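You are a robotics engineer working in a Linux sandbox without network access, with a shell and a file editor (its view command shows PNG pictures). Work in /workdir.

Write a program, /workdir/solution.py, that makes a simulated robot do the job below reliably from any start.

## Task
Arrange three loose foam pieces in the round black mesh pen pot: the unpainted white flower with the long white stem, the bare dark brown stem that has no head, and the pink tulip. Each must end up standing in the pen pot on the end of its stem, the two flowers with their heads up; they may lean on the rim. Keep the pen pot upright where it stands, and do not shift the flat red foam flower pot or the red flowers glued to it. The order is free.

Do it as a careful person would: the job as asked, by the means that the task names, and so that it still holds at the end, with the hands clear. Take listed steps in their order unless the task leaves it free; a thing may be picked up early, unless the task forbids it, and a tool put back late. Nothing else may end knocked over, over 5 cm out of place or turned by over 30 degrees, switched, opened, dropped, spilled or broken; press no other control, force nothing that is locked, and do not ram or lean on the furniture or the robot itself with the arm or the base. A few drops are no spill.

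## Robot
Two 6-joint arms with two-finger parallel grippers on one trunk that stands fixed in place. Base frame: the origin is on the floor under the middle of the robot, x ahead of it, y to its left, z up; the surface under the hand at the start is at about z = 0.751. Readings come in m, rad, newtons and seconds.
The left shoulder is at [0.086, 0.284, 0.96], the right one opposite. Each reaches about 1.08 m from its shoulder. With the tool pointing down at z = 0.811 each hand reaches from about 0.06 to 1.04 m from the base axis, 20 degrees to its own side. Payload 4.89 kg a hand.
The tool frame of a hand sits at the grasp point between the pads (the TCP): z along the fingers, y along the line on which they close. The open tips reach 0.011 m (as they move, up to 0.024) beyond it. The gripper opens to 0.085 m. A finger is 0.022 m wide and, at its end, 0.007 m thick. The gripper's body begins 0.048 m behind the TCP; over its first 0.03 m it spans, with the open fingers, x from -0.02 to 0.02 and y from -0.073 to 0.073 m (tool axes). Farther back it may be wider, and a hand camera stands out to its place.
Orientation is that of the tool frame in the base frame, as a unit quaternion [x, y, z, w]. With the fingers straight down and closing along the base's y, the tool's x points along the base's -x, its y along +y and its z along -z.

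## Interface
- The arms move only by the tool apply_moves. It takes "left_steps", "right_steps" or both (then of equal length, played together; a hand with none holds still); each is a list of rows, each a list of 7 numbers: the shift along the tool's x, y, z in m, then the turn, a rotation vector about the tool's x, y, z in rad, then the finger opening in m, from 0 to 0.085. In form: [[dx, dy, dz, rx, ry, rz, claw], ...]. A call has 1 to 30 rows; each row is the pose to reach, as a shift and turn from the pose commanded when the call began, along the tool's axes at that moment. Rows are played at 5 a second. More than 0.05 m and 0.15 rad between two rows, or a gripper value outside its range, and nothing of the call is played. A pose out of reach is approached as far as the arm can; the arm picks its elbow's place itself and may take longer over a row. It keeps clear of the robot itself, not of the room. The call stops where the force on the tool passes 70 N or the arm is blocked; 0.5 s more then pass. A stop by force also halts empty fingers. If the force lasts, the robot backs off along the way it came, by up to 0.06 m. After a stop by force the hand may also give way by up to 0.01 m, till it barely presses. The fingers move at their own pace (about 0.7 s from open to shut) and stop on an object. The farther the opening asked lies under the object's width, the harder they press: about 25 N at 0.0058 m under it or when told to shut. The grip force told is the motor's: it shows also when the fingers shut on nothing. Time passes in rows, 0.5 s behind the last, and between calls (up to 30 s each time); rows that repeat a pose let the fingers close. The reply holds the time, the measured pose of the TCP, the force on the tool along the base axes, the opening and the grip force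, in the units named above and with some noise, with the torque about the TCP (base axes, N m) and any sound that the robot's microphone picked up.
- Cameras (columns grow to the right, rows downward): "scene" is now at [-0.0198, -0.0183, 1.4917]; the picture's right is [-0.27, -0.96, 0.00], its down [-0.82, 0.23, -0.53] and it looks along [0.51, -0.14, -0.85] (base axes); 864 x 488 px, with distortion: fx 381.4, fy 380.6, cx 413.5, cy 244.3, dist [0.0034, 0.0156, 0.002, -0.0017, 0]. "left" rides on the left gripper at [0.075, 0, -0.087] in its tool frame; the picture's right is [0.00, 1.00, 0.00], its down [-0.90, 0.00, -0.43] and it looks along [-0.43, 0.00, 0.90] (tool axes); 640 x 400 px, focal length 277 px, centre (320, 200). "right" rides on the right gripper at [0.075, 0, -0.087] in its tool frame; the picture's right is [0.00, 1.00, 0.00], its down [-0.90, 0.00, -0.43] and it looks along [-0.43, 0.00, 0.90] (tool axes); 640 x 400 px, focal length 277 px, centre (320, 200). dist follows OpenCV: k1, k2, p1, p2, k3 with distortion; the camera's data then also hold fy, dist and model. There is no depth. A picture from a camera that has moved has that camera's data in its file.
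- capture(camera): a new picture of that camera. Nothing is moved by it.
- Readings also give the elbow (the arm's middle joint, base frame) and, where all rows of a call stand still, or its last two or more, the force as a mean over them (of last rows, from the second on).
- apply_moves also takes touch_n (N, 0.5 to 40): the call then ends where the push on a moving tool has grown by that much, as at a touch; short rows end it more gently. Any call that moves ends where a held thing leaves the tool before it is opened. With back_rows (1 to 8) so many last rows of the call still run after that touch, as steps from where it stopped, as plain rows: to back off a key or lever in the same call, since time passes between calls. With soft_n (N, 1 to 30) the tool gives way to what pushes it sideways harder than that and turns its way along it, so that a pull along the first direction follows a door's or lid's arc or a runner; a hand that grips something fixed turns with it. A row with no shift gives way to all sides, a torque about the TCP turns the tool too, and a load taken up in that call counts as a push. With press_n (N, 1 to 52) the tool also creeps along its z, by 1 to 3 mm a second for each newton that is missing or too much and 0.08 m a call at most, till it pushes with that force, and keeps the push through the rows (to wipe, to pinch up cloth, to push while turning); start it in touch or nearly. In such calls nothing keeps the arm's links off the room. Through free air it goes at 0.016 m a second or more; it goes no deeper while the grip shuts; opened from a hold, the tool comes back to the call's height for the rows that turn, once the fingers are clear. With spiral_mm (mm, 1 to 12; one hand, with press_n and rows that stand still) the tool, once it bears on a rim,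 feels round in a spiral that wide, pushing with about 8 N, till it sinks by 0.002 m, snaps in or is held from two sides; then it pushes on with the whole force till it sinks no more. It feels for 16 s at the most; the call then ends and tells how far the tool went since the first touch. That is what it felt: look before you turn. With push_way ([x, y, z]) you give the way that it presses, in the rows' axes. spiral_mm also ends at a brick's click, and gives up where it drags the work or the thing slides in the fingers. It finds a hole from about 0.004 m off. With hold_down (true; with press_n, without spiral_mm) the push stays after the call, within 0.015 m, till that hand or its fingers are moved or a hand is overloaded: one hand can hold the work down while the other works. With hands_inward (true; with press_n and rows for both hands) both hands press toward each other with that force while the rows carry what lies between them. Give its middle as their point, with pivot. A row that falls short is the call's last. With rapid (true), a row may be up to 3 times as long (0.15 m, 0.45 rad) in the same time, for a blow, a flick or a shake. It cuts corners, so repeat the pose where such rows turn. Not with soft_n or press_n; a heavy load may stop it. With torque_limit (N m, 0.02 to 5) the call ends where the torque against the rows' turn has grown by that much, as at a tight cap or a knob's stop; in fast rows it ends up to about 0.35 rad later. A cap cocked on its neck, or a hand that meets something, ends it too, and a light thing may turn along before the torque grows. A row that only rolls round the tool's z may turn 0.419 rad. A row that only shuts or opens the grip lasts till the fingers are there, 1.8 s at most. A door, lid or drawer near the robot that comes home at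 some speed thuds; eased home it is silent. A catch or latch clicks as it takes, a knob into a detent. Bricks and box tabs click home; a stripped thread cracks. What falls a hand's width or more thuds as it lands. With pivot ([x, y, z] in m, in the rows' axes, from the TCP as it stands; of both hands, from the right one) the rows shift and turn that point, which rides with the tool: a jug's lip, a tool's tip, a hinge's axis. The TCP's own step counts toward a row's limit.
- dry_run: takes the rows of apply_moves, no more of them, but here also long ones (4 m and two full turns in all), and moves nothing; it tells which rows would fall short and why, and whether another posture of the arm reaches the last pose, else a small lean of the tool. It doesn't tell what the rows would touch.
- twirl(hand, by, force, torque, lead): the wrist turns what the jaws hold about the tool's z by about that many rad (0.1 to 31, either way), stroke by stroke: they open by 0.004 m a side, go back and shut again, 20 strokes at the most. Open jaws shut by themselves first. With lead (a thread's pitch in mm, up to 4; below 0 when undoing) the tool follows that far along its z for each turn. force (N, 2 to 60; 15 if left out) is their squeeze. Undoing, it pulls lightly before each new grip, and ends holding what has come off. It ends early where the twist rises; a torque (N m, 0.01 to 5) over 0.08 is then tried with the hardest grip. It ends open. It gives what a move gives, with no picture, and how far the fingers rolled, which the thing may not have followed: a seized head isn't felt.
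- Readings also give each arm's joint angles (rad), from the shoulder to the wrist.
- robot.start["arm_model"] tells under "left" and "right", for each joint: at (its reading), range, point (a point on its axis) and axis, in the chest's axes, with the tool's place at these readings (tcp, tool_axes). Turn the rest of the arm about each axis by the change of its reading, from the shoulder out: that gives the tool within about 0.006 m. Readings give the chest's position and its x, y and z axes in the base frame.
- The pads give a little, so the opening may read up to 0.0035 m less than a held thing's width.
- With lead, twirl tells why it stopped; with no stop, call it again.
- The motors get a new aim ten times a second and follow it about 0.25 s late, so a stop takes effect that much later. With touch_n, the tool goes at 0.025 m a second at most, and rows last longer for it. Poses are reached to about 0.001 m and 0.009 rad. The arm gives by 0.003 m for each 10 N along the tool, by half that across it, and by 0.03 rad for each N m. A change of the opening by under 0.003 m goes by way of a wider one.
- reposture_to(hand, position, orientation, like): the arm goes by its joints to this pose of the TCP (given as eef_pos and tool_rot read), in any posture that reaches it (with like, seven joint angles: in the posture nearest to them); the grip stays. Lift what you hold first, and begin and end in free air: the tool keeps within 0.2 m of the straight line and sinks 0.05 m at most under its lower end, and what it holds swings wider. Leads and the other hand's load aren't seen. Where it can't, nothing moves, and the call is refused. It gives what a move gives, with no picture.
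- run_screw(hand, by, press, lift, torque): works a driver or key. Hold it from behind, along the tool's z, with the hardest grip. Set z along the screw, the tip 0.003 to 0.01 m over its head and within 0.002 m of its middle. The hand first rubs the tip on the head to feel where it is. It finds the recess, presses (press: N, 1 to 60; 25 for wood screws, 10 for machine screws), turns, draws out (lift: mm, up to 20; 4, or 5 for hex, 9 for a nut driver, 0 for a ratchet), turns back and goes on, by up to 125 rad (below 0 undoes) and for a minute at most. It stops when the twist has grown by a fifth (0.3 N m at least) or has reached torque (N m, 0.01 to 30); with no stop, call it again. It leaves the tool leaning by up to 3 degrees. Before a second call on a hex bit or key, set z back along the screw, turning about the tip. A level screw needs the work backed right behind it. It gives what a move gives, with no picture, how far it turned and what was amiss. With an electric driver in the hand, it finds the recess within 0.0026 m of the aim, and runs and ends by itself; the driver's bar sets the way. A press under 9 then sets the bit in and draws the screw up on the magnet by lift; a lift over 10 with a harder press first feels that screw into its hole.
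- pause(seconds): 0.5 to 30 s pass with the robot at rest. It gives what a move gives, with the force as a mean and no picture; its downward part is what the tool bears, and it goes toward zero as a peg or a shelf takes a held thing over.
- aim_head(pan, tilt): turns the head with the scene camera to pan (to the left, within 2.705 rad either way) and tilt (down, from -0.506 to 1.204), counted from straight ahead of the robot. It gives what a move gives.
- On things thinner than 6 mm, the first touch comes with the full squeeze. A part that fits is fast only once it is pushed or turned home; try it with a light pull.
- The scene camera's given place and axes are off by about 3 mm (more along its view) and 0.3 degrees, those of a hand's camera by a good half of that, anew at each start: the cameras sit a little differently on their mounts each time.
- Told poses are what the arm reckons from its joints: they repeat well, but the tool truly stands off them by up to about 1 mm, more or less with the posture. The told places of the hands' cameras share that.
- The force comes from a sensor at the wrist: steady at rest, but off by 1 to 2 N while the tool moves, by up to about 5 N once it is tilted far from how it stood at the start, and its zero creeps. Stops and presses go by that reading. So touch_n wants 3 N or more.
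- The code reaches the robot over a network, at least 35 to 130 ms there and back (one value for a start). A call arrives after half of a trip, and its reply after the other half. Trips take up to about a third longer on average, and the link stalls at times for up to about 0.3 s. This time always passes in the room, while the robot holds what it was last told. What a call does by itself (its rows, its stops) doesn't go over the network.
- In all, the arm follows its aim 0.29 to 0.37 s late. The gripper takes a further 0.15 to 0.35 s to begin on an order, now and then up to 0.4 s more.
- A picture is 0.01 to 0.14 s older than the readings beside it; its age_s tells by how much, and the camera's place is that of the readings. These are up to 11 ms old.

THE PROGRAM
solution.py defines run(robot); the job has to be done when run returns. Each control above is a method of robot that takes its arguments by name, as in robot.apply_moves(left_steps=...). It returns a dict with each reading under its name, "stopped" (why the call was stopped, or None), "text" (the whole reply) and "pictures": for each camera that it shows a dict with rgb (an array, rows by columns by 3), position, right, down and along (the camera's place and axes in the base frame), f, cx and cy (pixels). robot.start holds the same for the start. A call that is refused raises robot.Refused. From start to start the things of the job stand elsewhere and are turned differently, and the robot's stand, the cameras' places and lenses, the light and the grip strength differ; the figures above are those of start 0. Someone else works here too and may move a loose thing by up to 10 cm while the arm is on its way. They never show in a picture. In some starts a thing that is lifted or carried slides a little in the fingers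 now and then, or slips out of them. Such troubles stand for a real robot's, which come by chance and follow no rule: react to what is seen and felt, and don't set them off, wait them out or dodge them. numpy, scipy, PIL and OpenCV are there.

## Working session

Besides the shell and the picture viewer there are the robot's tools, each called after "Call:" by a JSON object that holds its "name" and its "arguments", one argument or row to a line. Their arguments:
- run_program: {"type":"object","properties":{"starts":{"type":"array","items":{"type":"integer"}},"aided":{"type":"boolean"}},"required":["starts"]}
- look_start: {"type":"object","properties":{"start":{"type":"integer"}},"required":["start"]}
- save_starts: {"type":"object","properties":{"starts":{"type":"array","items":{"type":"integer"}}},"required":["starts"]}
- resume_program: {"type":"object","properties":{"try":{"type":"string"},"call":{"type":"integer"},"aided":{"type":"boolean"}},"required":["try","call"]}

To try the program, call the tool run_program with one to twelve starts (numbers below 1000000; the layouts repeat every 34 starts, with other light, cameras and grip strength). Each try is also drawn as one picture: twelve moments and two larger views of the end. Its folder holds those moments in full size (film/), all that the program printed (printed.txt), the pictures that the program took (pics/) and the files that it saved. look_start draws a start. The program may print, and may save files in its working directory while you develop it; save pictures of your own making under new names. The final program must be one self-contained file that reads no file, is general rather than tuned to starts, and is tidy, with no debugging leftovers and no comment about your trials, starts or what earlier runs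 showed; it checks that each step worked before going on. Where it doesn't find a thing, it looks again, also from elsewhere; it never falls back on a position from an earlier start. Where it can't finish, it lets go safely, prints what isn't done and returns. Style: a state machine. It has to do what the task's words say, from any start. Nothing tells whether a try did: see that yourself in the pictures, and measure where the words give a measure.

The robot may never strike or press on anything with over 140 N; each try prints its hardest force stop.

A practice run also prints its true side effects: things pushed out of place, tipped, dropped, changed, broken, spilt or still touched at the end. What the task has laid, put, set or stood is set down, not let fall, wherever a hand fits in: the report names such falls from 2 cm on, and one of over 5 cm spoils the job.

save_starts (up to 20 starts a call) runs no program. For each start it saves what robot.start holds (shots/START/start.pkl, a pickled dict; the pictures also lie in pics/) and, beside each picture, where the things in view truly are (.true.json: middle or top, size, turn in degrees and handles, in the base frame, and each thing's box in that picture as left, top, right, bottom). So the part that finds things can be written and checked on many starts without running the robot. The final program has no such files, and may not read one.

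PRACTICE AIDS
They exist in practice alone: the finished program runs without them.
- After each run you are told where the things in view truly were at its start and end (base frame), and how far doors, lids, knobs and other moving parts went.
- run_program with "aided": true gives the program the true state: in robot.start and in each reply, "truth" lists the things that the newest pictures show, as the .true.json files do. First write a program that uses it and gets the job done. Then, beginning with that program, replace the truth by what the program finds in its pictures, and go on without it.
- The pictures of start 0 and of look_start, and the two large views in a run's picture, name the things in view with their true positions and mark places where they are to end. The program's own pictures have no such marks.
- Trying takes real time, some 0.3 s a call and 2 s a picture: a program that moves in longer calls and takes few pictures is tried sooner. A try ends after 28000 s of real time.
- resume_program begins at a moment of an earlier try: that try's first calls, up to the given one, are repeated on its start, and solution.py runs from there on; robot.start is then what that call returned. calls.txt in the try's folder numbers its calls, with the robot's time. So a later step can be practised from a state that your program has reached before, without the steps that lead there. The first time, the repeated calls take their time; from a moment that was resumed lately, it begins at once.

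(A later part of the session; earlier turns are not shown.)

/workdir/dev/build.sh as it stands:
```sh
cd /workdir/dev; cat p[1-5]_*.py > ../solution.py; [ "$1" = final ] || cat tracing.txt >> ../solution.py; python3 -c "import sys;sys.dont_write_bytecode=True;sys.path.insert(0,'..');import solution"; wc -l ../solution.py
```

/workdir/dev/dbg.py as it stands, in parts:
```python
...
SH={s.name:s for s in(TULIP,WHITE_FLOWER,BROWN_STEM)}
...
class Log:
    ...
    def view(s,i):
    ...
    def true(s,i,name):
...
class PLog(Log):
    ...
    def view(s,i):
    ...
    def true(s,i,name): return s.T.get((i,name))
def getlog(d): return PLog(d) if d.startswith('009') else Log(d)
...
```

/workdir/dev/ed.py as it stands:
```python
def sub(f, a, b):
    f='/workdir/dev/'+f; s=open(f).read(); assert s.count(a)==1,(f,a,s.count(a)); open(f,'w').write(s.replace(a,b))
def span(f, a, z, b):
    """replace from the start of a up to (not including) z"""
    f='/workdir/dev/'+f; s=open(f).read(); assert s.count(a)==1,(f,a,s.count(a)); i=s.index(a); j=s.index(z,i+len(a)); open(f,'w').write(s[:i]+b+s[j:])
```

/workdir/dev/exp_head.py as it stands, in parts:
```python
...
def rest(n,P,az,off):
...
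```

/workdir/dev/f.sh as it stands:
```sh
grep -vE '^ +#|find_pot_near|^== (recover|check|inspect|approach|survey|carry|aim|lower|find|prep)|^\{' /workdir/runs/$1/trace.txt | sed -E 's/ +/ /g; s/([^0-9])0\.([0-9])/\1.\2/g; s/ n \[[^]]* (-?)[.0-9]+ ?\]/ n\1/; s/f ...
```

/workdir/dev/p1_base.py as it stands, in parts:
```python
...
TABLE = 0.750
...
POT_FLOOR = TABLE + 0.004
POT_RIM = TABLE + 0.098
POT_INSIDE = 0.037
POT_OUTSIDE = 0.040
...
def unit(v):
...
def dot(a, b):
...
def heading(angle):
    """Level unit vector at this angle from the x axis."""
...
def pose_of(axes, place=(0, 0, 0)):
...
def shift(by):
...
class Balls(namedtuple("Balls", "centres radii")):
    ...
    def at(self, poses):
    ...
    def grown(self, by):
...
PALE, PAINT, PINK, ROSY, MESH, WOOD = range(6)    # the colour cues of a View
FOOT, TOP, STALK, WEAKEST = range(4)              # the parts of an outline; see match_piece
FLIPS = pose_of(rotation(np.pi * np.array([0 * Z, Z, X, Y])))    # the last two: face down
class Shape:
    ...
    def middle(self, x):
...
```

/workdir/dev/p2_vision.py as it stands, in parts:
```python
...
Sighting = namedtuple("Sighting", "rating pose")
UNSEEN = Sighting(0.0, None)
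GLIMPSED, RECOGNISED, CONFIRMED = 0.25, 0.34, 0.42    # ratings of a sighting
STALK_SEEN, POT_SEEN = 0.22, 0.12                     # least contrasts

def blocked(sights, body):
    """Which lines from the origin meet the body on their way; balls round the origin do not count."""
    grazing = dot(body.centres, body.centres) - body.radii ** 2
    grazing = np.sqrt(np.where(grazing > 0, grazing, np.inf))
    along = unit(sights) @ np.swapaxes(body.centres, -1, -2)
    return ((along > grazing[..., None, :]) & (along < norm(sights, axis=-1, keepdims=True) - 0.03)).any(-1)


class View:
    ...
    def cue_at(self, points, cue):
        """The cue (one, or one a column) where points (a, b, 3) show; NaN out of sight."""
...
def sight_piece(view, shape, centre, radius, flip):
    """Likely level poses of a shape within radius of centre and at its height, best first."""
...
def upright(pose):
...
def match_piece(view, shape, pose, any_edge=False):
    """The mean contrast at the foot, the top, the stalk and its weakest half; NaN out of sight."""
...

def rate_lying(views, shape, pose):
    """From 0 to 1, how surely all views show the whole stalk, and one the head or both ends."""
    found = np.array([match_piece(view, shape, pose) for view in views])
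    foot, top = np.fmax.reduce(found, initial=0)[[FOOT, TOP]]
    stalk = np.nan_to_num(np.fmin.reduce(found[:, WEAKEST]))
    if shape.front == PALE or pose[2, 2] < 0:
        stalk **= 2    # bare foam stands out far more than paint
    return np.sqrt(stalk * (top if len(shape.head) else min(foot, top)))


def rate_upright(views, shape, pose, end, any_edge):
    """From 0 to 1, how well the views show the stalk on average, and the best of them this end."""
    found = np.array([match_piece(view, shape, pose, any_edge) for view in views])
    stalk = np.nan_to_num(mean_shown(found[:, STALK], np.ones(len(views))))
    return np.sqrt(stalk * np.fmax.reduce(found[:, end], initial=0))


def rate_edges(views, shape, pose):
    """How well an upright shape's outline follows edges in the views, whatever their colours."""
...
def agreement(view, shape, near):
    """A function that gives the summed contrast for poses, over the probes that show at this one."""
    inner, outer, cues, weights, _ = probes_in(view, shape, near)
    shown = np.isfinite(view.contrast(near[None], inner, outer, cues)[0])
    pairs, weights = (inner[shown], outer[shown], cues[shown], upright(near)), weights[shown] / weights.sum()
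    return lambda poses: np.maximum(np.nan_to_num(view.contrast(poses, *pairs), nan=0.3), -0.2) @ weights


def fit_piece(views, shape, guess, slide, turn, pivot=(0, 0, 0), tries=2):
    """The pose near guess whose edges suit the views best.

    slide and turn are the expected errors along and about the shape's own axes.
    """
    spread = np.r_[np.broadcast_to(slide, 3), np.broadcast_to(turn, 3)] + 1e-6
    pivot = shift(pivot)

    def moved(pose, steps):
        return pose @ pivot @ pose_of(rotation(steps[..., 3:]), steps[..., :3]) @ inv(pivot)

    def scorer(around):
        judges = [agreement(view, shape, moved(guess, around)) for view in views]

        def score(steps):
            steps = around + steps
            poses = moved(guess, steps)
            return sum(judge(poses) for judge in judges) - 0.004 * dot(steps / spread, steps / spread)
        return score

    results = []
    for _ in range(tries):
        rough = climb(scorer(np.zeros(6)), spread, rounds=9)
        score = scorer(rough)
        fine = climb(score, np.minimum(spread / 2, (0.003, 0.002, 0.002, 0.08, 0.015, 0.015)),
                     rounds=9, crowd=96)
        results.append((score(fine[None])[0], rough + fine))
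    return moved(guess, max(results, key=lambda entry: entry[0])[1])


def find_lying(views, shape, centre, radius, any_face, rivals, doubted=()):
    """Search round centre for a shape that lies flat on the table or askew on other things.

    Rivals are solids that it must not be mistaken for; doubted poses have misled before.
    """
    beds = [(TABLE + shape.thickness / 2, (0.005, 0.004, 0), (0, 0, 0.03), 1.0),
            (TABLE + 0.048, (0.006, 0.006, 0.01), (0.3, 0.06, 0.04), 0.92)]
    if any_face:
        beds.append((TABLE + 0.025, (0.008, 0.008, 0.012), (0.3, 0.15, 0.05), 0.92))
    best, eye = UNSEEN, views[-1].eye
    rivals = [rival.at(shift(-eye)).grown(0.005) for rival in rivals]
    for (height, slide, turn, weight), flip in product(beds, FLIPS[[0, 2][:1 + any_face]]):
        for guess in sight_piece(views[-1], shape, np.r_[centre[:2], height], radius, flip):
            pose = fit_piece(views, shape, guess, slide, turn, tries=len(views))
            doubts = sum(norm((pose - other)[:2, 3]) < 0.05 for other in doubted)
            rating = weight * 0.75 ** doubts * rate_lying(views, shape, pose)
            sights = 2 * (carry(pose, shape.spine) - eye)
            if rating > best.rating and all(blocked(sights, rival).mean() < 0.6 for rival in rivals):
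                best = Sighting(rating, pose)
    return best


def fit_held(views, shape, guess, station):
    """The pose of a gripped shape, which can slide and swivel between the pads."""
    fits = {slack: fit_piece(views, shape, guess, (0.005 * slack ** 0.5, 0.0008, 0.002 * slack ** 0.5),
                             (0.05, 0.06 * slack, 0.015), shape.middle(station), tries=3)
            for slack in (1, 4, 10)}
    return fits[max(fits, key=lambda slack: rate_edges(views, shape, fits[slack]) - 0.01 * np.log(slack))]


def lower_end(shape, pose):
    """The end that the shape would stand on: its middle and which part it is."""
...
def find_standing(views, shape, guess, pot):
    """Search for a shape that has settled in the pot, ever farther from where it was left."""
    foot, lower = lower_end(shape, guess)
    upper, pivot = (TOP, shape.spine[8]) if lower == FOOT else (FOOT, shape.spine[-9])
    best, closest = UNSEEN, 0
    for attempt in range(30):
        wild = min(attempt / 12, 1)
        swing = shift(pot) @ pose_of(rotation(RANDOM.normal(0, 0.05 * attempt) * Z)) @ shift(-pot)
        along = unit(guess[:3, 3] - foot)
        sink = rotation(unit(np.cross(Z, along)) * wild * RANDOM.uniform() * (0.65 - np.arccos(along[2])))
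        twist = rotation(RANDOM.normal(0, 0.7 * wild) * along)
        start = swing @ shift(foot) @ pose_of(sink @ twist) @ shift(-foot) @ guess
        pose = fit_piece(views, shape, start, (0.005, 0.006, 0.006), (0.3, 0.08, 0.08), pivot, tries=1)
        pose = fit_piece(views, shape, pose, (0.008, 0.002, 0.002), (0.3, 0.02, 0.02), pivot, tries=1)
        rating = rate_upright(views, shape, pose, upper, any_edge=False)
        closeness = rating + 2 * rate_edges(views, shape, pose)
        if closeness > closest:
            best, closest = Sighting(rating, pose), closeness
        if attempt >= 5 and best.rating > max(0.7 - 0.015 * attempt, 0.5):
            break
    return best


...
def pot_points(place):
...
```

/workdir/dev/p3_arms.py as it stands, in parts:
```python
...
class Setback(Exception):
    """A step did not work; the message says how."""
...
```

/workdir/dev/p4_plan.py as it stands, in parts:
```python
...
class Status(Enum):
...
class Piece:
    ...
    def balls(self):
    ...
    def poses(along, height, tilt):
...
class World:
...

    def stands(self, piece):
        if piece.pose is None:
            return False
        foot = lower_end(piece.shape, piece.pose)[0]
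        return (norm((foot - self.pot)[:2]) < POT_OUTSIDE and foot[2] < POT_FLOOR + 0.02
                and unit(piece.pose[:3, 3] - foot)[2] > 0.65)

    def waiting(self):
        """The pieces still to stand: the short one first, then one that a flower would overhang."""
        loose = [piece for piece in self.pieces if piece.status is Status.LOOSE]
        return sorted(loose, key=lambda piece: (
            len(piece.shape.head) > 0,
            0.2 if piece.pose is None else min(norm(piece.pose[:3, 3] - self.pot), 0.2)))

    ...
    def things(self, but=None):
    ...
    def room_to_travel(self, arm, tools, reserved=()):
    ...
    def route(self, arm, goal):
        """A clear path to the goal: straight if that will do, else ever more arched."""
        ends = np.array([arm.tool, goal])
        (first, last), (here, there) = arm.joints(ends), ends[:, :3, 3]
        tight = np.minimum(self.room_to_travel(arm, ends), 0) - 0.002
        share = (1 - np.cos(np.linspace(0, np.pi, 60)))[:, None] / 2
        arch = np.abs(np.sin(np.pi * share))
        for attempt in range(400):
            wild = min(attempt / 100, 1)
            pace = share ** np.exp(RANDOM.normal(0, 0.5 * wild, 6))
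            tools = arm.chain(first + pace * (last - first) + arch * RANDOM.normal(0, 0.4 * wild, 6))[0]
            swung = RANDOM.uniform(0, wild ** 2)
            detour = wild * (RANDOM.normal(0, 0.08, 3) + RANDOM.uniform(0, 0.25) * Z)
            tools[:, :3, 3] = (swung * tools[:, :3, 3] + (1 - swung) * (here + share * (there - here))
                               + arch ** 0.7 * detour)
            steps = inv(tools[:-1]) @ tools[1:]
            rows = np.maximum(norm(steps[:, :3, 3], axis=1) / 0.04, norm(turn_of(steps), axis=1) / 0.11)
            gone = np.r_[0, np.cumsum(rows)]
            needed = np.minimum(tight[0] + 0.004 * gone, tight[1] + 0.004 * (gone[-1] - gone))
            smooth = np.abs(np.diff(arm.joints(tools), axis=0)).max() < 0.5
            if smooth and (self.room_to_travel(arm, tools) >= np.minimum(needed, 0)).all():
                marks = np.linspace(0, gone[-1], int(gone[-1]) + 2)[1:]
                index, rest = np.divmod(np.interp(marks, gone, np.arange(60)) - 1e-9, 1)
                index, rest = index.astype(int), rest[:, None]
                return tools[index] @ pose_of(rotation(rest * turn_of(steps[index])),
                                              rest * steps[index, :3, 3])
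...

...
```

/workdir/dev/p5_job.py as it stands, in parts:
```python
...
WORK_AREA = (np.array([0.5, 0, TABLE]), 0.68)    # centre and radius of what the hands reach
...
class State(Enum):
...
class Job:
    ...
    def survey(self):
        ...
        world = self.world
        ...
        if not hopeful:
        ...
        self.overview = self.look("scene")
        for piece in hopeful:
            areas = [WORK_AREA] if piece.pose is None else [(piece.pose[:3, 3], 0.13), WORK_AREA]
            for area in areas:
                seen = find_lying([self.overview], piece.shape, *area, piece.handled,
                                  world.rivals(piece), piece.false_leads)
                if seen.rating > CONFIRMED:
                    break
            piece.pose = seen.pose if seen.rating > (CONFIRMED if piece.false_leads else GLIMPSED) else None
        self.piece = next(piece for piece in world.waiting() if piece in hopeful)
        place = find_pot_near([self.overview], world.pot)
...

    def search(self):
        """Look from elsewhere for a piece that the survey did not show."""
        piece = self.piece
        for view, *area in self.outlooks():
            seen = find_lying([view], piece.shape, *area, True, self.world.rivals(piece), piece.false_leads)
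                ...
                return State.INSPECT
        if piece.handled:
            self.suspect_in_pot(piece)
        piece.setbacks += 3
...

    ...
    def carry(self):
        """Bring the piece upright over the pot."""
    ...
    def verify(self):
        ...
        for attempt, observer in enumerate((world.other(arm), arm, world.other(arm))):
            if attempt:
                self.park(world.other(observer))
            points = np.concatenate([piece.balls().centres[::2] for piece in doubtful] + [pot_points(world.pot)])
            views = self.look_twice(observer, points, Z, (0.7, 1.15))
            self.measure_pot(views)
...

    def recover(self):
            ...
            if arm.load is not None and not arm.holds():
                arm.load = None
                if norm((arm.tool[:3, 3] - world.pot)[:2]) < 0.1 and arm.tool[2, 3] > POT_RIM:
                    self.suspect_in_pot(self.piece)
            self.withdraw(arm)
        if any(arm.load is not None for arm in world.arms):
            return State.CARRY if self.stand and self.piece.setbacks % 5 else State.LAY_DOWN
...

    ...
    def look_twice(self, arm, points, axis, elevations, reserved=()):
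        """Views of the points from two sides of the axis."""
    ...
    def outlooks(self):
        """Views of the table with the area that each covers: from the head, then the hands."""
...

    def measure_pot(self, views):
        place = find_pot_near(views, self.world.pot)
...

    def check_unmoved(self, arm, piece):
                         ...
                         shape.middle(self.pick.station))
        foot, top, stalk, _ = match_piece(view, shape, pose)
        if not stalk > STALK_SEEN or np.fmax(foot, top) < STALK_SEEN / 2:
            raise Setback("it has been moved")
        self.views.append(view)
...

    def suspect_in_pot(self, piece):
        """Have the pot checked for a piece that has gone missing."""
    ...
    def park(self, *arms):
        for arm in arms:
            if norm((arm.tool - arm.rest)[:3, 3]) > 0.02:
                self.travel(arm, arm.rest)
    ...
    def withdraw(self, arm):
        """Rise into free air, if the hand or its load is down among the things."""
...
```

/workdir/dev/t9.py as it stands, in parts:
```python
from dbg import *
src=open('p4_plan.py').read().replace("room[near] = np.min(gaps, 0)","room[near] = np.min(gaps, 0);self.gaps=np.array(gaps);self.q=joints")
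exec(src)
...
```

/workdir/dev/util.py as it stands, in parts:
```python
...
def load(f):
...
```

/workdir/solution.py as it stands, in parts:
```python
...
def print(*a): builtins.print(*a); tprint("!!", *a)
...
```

```bash
cd /workdir/dev; cat > e.py <<'EOF'
from ed import *
span('p2_vision.py','def rate_lying','def rate_upright','''def seems_glued(view, shape, pose):
    """Whether a stem lies off the bare table and runs up to something red, as the bouquet's do."""
    beside = carry(pose @ shift(np.outer((-0.025, 0.025), Y)), shape.spine)
    beyond = carry(pose, np.array([shape.middle(x) + np.outer(np.linspace(-0.02, 0.1, 13), way)
                                   for x, way, _ in shape.ends]))
    return (view.cue_at(beside, WOOD) > 0.5).mean() < 0.3 and (view.cue_at(beyond, ROSY) > 1).sum() > 2


def rate_lying(views, shape, pose):
    """From 0 to 1, how surely all views show the whole stalk, and one the head or both ends."""
    by_colour, by_edge = (np.array([match_piece(view, shape, pose, any_edge) for view in views])
                          for any_edge in (False, True))
    found = (by_colour + by_edge) / 2
    stalk = np.nan_to_num(found[:, WEAKEST], nan=0.1).prod() ** (1 / len(views))
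    if shape.front == PALE or pose[2, 2] < 0:
        stalk **= 2    # bare foam stands out far more than paint
    if len(shape.head):
        return np.sqrt(stalk * np.fmax.reduce(by_colour[:, TOP], initial=0))
    if any(seems_glued(view, shape, pose) for view in views):
        return 0.0
    return np.sqrt(stalk * np.fmax.reduce(found[:, [FOOT, TOP]], initial=0).min())


''')
span('p2_vision.py','GLIMPSED, RECOGNISED','\n\n\ndef blocked','''GLIMPSED, RECOGNISED, CONFIRMED = 0.33, 0.42, 0.52    # ratings of a sighting
STALK_SEEN, HEAD_SEEN, POT_SEEN = 0.29, 0.18, 0.12    # least contrasts''')
span('p2_vision.py','    beds = [(TABLE','    best, eye','''    beds = [(TABLE + shape.thickness / 2, (0.005, 0.004, 0), (0, 0, 0.03), 1.0),
            (TABLE + 0.05, (0.006, 0.006, 0.012), (0.3, 0.09, 0.04), 0.92)]
    if any_face or len(views) > 1:
        beds.append((TABLE + 0.025, (0.008, 0.008, 0.012), (0.3, 0.15, 0.05), 0.92))
''')
sub('p2_vision.py','upright(near)), weights[shown]','upright(near) or ANY), weights[shown]')
span('p5_job.py','        foot, top, stalk, _ = match_piece','            raise Setback("it has been moved','''        head_gone = len(shape.head) and match_piece(view, shape, pose)[TOP] < HEAD_SEEN
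        if head_gone or not match_piece(view, shape, pose, any_edge=True)[WEAKEST] > STALK_SEEN:
''')
EOF
python3 e.py; cat > t27.py <<'EOF'
from dbg import *
import dbg
dbg.ANY=int(sys.argv[1]);R=pickle.load(open('rows.pkl','rb'));out={}
ev=[(r[5],r[0],r[6],r[8]) for r in R if r[1]==2 and r[5][:3]=='009' and norm(r[7][:3,3]-r[8])<.06 and r[8][2]<.83]+[('009_start16','pink tulip',[111,113],np.array([.6355,.0543,.8185]))]
for d,n,ids,tr in ev:
    if n[0]=='w' and len(out.get(n,[]))>4: continue
    L=getlog(d);t=time.process_time();r=find_lying([L.view(i) for i in ids],SH[n],tr,.14,False,[])
    e=(r.pose[:3,3]-tr)@r.pose[:3,:3]*1000 if r.pose is not None else np.full(3,99)
    out.setdefault(n,[]).append(f"{d[9:]}:{r.rating*100:.0f}({e[0]:.0f},{e[1]:.0f},{e[2]:.0f})")
for n in out: print(sys.argv[1],n,*out[n])
print(time.process_time()/len(ev))
EOF
export OMP_NUM_THREADS=1 OPENBLAS_NUM_THREADS=1; timeout 570 python3 t27.py 0 > o1.txt & timeout 570 python3 t27.py 1 > o2.txt; wait; cat o1.txt o2.txt
```

```text
0 brown stem 11:77(-1,-6,0) 11:81(-2,-6,-0) 15:64(-0,-2,0) 15:63(1,-2,0) 16:72(-1,-4,0) 17:65(2,-6,2) 17:57(2,-7,3) 17:70(1,-5,-0) 21:50(1,-3,3) 21:68(0,-6,-0) 21:71(0,-6,-0) 24:62(-0,-5,5) 24:63(4,-6,4) 24:69(1,-4,0) 27:70(-1,-3,0) 3:70(1,-4,0) 30:73(-1,-5,0) 31:78(-1,-4,0) 8:70(1,-4,0) 9:70(2,-4,-0)
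0 pink tulip 11:58(-1,2,-0) 11:56(-3,2,0) 15:61(-0,1,-0) 16:60(-0,1,1) 16:63(2,0,-1) 17:59(0,3,-1) 21:62(-2,2,-0) 24:58(2,0,0) 27:63(2,4,-2) 3:55(-0,2,-0) 3:59(1,2,-0) 3:55(-0,2,0) 3:60(-2,2,1) 30:62(4,-0,-4) 31:53(-2,2,1) 8:58(1,-3,-2) 9:62(3,1,-2) 16:62(-0,2,-2)
0 white flower 11:64(-2,0,0) 15:61(-1,-0,1) 16:55(-0,1,1) 17:64(0,1,-0) 21:75(0,-2,-0)
3.87692093112
1 brown stem 11:74(-2,-6,0) 11:80(-2,-6,-0) 15:63(-1,-2,0) 15:64(1,-2,-0) 16:72(-0,-4,-0) 17:65(2,-5,3) 17:49(0,-6,3) 17:70(1,-5,-0) 21:49(0,-4,4) 21:67(1,-6,-0) 21:72(-1,-6,-0) 24:64(0,-5,5) 24:63(4,-5,4) 24:69(2,-4,-0) 27:70(-1,-3,-0) 3:71(2,-4,-0) 30:75(-3,-5,0) 31:78(-1,-5,-0) 8:69(-2,-5,-0) 9:70(1,-4,0)
1 pink tulip 11:60(1,2,-1) 11:59(-1,-1,-5) 15:63(0,2,-1) 16:61(0,2,1) 16:64(2,0,-1) 17:62(3,3,-2) 21:63(-2,2,-1) 24:60(4,1,-2) 27:65(2,4,-2) 3:56(0,2,-2) 3:60(1,2,-1) 3:59(1,2,-1) 3:64(1,3,-1) 30:62(3,0,-3) 31:55(-1,3,-1) 8:55(2,-0,0) 9:64(2,-1,-5) 16:64(2,2,-3)
1 white flower 11:63(-2,0,0) 15:59(-0,-0,1) 16:54(0,1,1) 17:64(1,1,0) 21:76(-0,-2,-0)
8.80950645982
```

```bash
cd /workdir/dev; grep -B8 -A28 "it slipped out" ../runs/009_start11/trace.txt | grep -vE "find_pot|^== " | sed -E 's/ +/ /g; s/([^0-9])0\.([0-9])/\1.\2/g; s/ q \[[^]]*\]//' | grep -v " o .085" | cut -c1-330;  bash f.sh 009_start11 | grep standing | tail -5;  grep -c "" ../runs/009_start11/calls.txt
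```

```text
 fit_held [94, 96, 97] pink tulip foot moved [13. 9.9 -1.1] gain .46>.80 at [ .361 -.056 1.054] ax [-.1 -.1 .99] n [.69 .71 .14] ERR [1.7 .3 2.5] [[.85, nan, .79, .65], [.85, nan, .76, .7], [nan, nan, .65, .54]] 1.3s
 plan left tilt .34 A0 st -.018 score 17.5 way 160 lean at [ .321 -.032 .918]
 #98 l 3 [.3944, -.0422, 1.0382] o .0164 19.7 F [3.9, 3.3, 1.0] 
 fit_held [99, 100] pink tulip foot moved [ 1.6 .6 -.6] gain .81>.83 at [ .357 -.055 1.056] ax [-.05 -.04 1. ] n [.72 .69 .06] ERR [-3.8 -6.9 1.6] [[.92, nan, .8, .72], [nan, nan, .8, .67]] .9s
 #101 l 24 [.3945, -.0424, 1.0149] o .0081 .0 F [4.3, 4.2, .7] stopped in row 7 (left hand): the held thing left the tool; the commanded pose is now the measured one 
!! LOWER (pink tulip): it slipped out of the fingers
 #102 l 23 [.3813, .2756, 1.2047] o .0081 .1 F [.6, .6, .5] 
 #103 l 5 [.3801, .323, 1.2331] o .0081 .1 F [.2, .2, .7] 
 find_standing [107, 109] pink tulip .00 at [ .308 -.056 .897] ax [-.34 .28 .9 ] n [-.35 .85 -.4 ] ERR [ -7.7 -17.8 -6.1] [[nan, nan, .53, .21], [nan, nan, .39, .07]] foot [22. -8. -4.] 14.5s
 find_standing [112, 114] pink tulip .34 at [ .312 -.039 .895] ax [-.28 .32 .9 ] n [ .49 .86 -.15] ERR [-4. -.6 -7.5] [[nan, nan, .0, .0], [nan, .37, .61, .44]] foot [ 16. -23. -1.] 17.7s
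 find_standing [117, 119] pink tulip .00 at [ .35 -.054 .896] ax [-.06 .31 .95] n [-.14 .94 -.31] ERR [ 34.1 -16.4 -7.4] [[nan, .0, .12, .0], [nan, nan, .5, .21]] foot [ 19. -19. -19.] 15.6s
!! VERIFY (pink tulip): it is not seen standing in the pot
 find_lying [121] pink tulip .00 None 13.3s
 find_lying [121] white flower .71 at [ .399 -.301 .755] ax [-.79 -.61 -0. ] n [-0. 0. 1.] ERR [-.9 3.1 -0. ] [[.95, .58, .94, .93]] 1.1s
 standing [152, 154] pink tulip .44 at [ .295 -.052 .879] ax [-.7 .12 .71] n ERR [-20.6 -13.5 -23.7] [[nan, .04, .42, .27], [nan, .39, .58, .35]] foot [ 45. -14. 7.] 20.0s
 standing [158, 160] pink tulip .69 at [ .319 -.038 .903] ax [-.38 .26 .89] n ERR [ 3.5 -.4 -.2] [[nan, nan, .64, .4], [nan, .73, .67, .2]] foot [ 32. -18. 11.] 15.1s
 standing [193, 195] pink tulip .61 at [ .311 -.046 .908] ax [-.4 .26 .88] n ERR [-1.6 3.3 5.1] [[nan, .58, .59, .15], [nan, nan, .68, .59]] foot [ 30. -21. 17.] 6.6s
 standing [193, 195] white flower .64 at [ .297 -.08 .898] ax [-.42 .24 .87] n ERR [-2.1 1.3 -.4] [[nan, .31, .5, .0], [nan, .64, .77, .63]] foot [ 8. -30. 6.] 3.9s
 standing [193, 195] brown stem .60 at [ .345 -.072 .857] ax [-.45 .31 .84] n ERR [ 2. -1.5 7.4] [[nan, .51, .71, .34], [nan, .17, .7, .62]] foot [ 27. -19. 15.] 4.5s
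198
```

```bash
cd /workdir/dev; cat > e.py <<'EOF'
from ed import *
sub('p2_vision.py','upright(near) or ANY)','upright(near))')
sub('p2_vision.py','''pivot=(0, 0, 0), tries=2):
    """The pose near guess whose edges suit the views best.
''','''pivot=(0, 0, 0), tries=2, penalty=lambda poses: 0):
    """The pose near guess whose edges suit the views best, less a penalty for unlikely poses.
''')
sub('p2_vision.py','''            return sum(judge(poses) for judge in judges) - 0.004 * dot(steps / spread, steps / spread)''',
'''            strain = 0.004 * dot(steps / spread, steps / spread)
            return sum(judge(poses) for judge in judges) - strain - penalty(poses)''')
span('p2_vision.py','def find_lying','def fit_held','''def find_lying(views, shape, centre, radius, any_face, rivals, doubted=()):
    """Search round centre for a shape that lies flat on the table or askew on other things.

    Rivals are solids that it must not be mistaken for; doubted poses have misled before.
    """
    flat = TABLE + shape.thickness / 2
    beds = {flat: ((0.005, 0.004, 0), (0, 0, 0.03)),
            TABLE + 0.05: ((0.006, 0.006, 0.012), (0.3, 0.09, 0.04))}
    if any_face or len(views) > 1:
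        beds[TABLE + 0.025] = ((0.008, 0.008, 0.012), (0.3, 0.15, 0.05))
    best, eye = UNSEEN, views[-1].eye
    rivals = [rival.at(shift(-eye)).grown(0.005) for rival in rivals]
    for height, flip in product(beds, FLIPS[[0, 2] if any_face else [0]]):
        for guess in sight_piece(views[-1], shape, np.r_[centre[:2], height], radius, flip):
            pose = fit_piece(views, shape, guess, *beds[height], tries=len(views))
            spine = carry(pose, shape.spine)
            if any(blocked(2 * (spine - eye), rival).mean() > 0.6 for rival in rivals):
                continue
            likelihood = 1 if height == flat else 0.92 if spine[:, 2].max() > flat + 0.01 else 0.7
            doubts = sum(norm((pose - other)[:2, 3]) < 0.05 for other in doubted)
            rating = likelihood * 0.85 ** doubts * rate_lying(views, shape, pose)
            if rating > best.rating:
                best = Sighting(rating, pose)
    return best


''')
span('p2_vision.py','    best, closest = UNSEEN, 0','    for attempt in range(30)','''    tip = carry(inv(guess), foot[None])

    def penalty(poses):
        feet = carry(poses, tip)[:, 0] - pot
        astray = np.hypot(np.maximum(norm(feet[:, :2], axis=1) - POT_INSIDE + 0.005, 0), feet[:, 2] - 0.009)
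        return 0.12 * np.tanh(astray / 0.02)

    best, closest = UNSEEN, -1
''')
span('p2_vision.py','        start = swing @ shift(foot)','        if closeness > closest','''        pose = swing @ shift(foot) @ pose_of(sink @ twist) @ shift(-foot) @ guess
        for slide, turn in (((0.005, 0.006, 0.006), 0.08), ((0.008, 0.002, 0.002), 0.02)):
            pose = fit_piece(views, shape, pose, slide, (0.3, turn, turn), pivot, 1, penalty)
        rating = rate_upright(views, shape, pose, upper, any_edge=False)
        closeness = rating + 2 * rate_edges(views, shape, pose) - penalty(pose[None])[0]
''')
span('p4_plan.py','    def stands(self','    def waiting','''    def stands(self, piece):
        """Whether the piece goes down through the pot's mouth to its floor, with its top up."""
        foot = lower_end(piece.shape, piece.pose)[0]
        spine = carry(piece.pose, piece.shape.spine)
        at_rim = spine[np.argmin(np.abs(spine[:, 2] - POT_RIM))]
        inside = norm(np.array([foot, at_rim])[:, :2] - self.pot[:2], axis=1).max() < POT_OUTSIDE + 0.006
        return inside and foot[2] < POT_FLOOR + 0.025 and unit(at_rim - foot)[2] > 0.65

''')
sub('p4_plan.py','tight = np.minimum(self.room_to_travel(arm, ends), 0) - 0.002','tight = np.clip(self.room_to_travel(arm, ends), (-1, -0.02), 0) - 0.002')
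span('p5_job.py','        for piece in hopeful:\n            areas','        self.piece = next(','''        for piece in hopeful:
            nearby = [] if piece.pose is None else [(self.overview, piece.pose[:3, 3], 0.18)]
            self.locate(piece, [*nearby, (self.overview, *WORK_AREA)], piece.handled)
''')
span('p5_job.py','        for view, *area in self.outlooks():','        if piece.handled:\n            self.suspect','''        self.locate(piece, self.outlooks(), any_face=True)
        self.park(*self.world.arms)
        if piece.pose is not None:
            return State.INSPECT
''')
sub('p5_job.py','''        piece.pose = seen.pose
        return State.APPROACH''','''        piece.pose, piece.false_leads = seen.pose, []
        return State.APPROACH''')
sub('p5_job.py','''    def measure_pot(self''','''    def locate(self, piece, outlooks, any_face):
        """Note the piece's likeliest pose, or none; each false lead makes it harder to convince."""
        best = UNSEEN
        for view, *area in outlooks:
            seen = find_lying([view], piece.shape, *area, any_face, self.world.rivals(piece), piece.false_leads)
            best = max(best, seen, key=lambda sighting: sighting.rating)
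            if best.rating > CONFIRMED:
                break
        needed = min(GLIMPSED + 0.04 * len(piece.false_leads), CONFIRMED)
        piece.pose = best.pose if best.rating > needed else None

    def measure_pot(self''')
sub('p5_job.py','''            points = np.concatenate([piece.balls().centres[::2] for piece in doubtful] + [pot_points(world.pot)])
            views = self.look_twice(observer, points, Z, (0.7, 1.15))''','''                points.append(world.pot + 0.27 * Z + 0.14 * heading(np.arange(8) * np.pi / 4))
            views = self.look_twice(observer, np.concatenate(points), Z, (0.7, 1.15))''')
sub('p5_job.py','''            if attempt:
''','''            points = [pot_points(world.pot)] + [piece.balls().centres[::2] for piece in doubtful]
            if attempt:
''')
sub('p5_job.py','''                if seen.rating > CONFIRMED:
                    piece.pose, astray''','''                if seen.rating > RECOGNISED:
                    piece.pose, astray''')
span('p5_job.py','                arm.load = None\n                if norm(','            self.withdraw(arm)\n        if any','''                self.note_drop(arm)
''')
sub('p5_job.py','''    def suspect_in_pot(self''','''    def note_drop(self, arm):
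        """Expect a piece that has left the fingers in the pot, or else on the table below."""
        piece, pose, arm.load = self.piece, arm.tool @ inv(self.pick.grip), None
        foot = lower_end(piece.shape, pose)[0]
        if self.stand and upright(pose) and norm((foot - self.world.pot)[:2]) < 2 * POT_OUTSIDE:
            piece.pose, piece.status = self.stand.settled, Status.UNCHECKED
        else:
            piece.pose = shift((*pose[:2, 3], TABLE))

    def suspect_in_pot(self''')
sub('p5_job.py','''        for arm in arms:
            if norm((arm.tool - arm.rest)''','''        for arm in sorted(arms, key=lambda arm: -self.world.room_to_travel(arm, arm.rest[None])[0]):
            if norm((arm.tool - arm.rest)''')
EOF
python3 e.py; bash build.sh; cat > t11.py <<'EOF'
from dbg import *
for d in sys.argv[1:]:
    L=getlog(d);T=open(f'/workdir/runs/{d}/trace.txt').read();s=d[9:];last={}
    for e in [e for e in L.ev if e[0]=='find_standing'][:9]:
        pot=np.array(re.search(r'find_pot_near '+re.escape(str(e[1]))+r' \[(.*?)\]',T)[1].split(),float)
        sh=SH[e[2]];r=find_standing([L.view(i) for i in e[1]],sh,last.get(e[2],e[5]),pot);last[e[2]]=r.pose;tr=L.true(e[1][-1],e[2]);L.w.pot=pot
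        s+=f" | {e[2][0]}{r.rating*100:.0f}{'' if L.w.stands(Piece(sh,r.pose)) else 'X'} {','.join(str(round(a*1000)) for a in r.pose[:3,3]-tr)}"
    print(s,flush=True)
EOF
export OMP_NUM_THREADS=1 OPENBLAS_NUM_THREADS=1; timeout 570 python3 t11.py 009_start{8,21,3,9,15,16} > o1.txt & timeout 570 python3 t11.py 009_start{11,17,24,27,30,31} > o2.txt; wait; cat o1.txt o2.txt
```

```text
1596 ../solution.py
8 | b90 5,3,-2 | p47 -9,15,5 | b48 -5,3,4 | b68X -17,9,-3 | b63 -11,5,7 | b53 -14,4,6 | p78 -3,9,5 | w52 3,0,2 | b52 2,-1,-5
21 | b83 2,-9,-2 | p56 -1,2,1 | b51 -1,3,12 | p72 -1,4,1 | w46 -3,-2,4 | b58 -2,0,0 | b38 -53,17,6 | b47 -57,26,9
3 | b91 3,3,-2 | p68 0,2,1 | b54 3,4,-3 | p64 -3,3,4 | w59 -2,0,2 | b55 0,0,-2
9 | b79 4,-2,-2 | p70 -2,0,1 | b61 3,2,-4 | p87 0,2,2 | w65 1,2,-1 | b68 2,1,-3
15 | b65 3,1,-2 | p83 0,-2,3 | b79 5,0,-1 | p76 -5,-1,3 | w65 -1,-5,-2 | b78 1,-1,-4
16 | b86 2,3,-2 | w57 2,2,2 | b83 3,2,-2 | p60 1,2,1 | w80 -1,0,1 | b43 -17,22,-1 | b55 5,8,-6
11 | b73 -3,2,-2 | p0 -21,-8,-8 | p66 -1,-2,3 | p64 -2,-7,1 | p0 2,4,1 | p59 -7,-7,5 | p76 -2,-2,1 | p49 -6,0,3 | w64 -2,1,-1
17 | b89 1,-5,-2 | p84 0,1,1 | b51 5,-5,0 | p73 2,-3,0 | w63 13,-4,3 | b83 6,-1,-3
24 | b74 3,-2,-1 | p78 0,-2,1 | b83 4,-1,-2 | p68 0,-8,2 | w36 5,16,5 | b63 3,-7,-5 | w55 -3,7,-2
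27 | b93 4,0,-2 | p71 2,1,3 | b77 5,0,0 | p58 1,1,3 | w68 0,-2,-1 | b69 10,1,0
30 | b78 4,1,-4 | p55 2,4,5 | b79 6,3,1 | p59 3,4,3 | w66 2,-2,-1 | b49 8,-4,0
31 | b88 4,4,-2 | w72 1,-2,-1 | b75 3,-1,-3 | p55 2,-1,2 | w64 0,-1,-1 | b69 11,-10,-1
```

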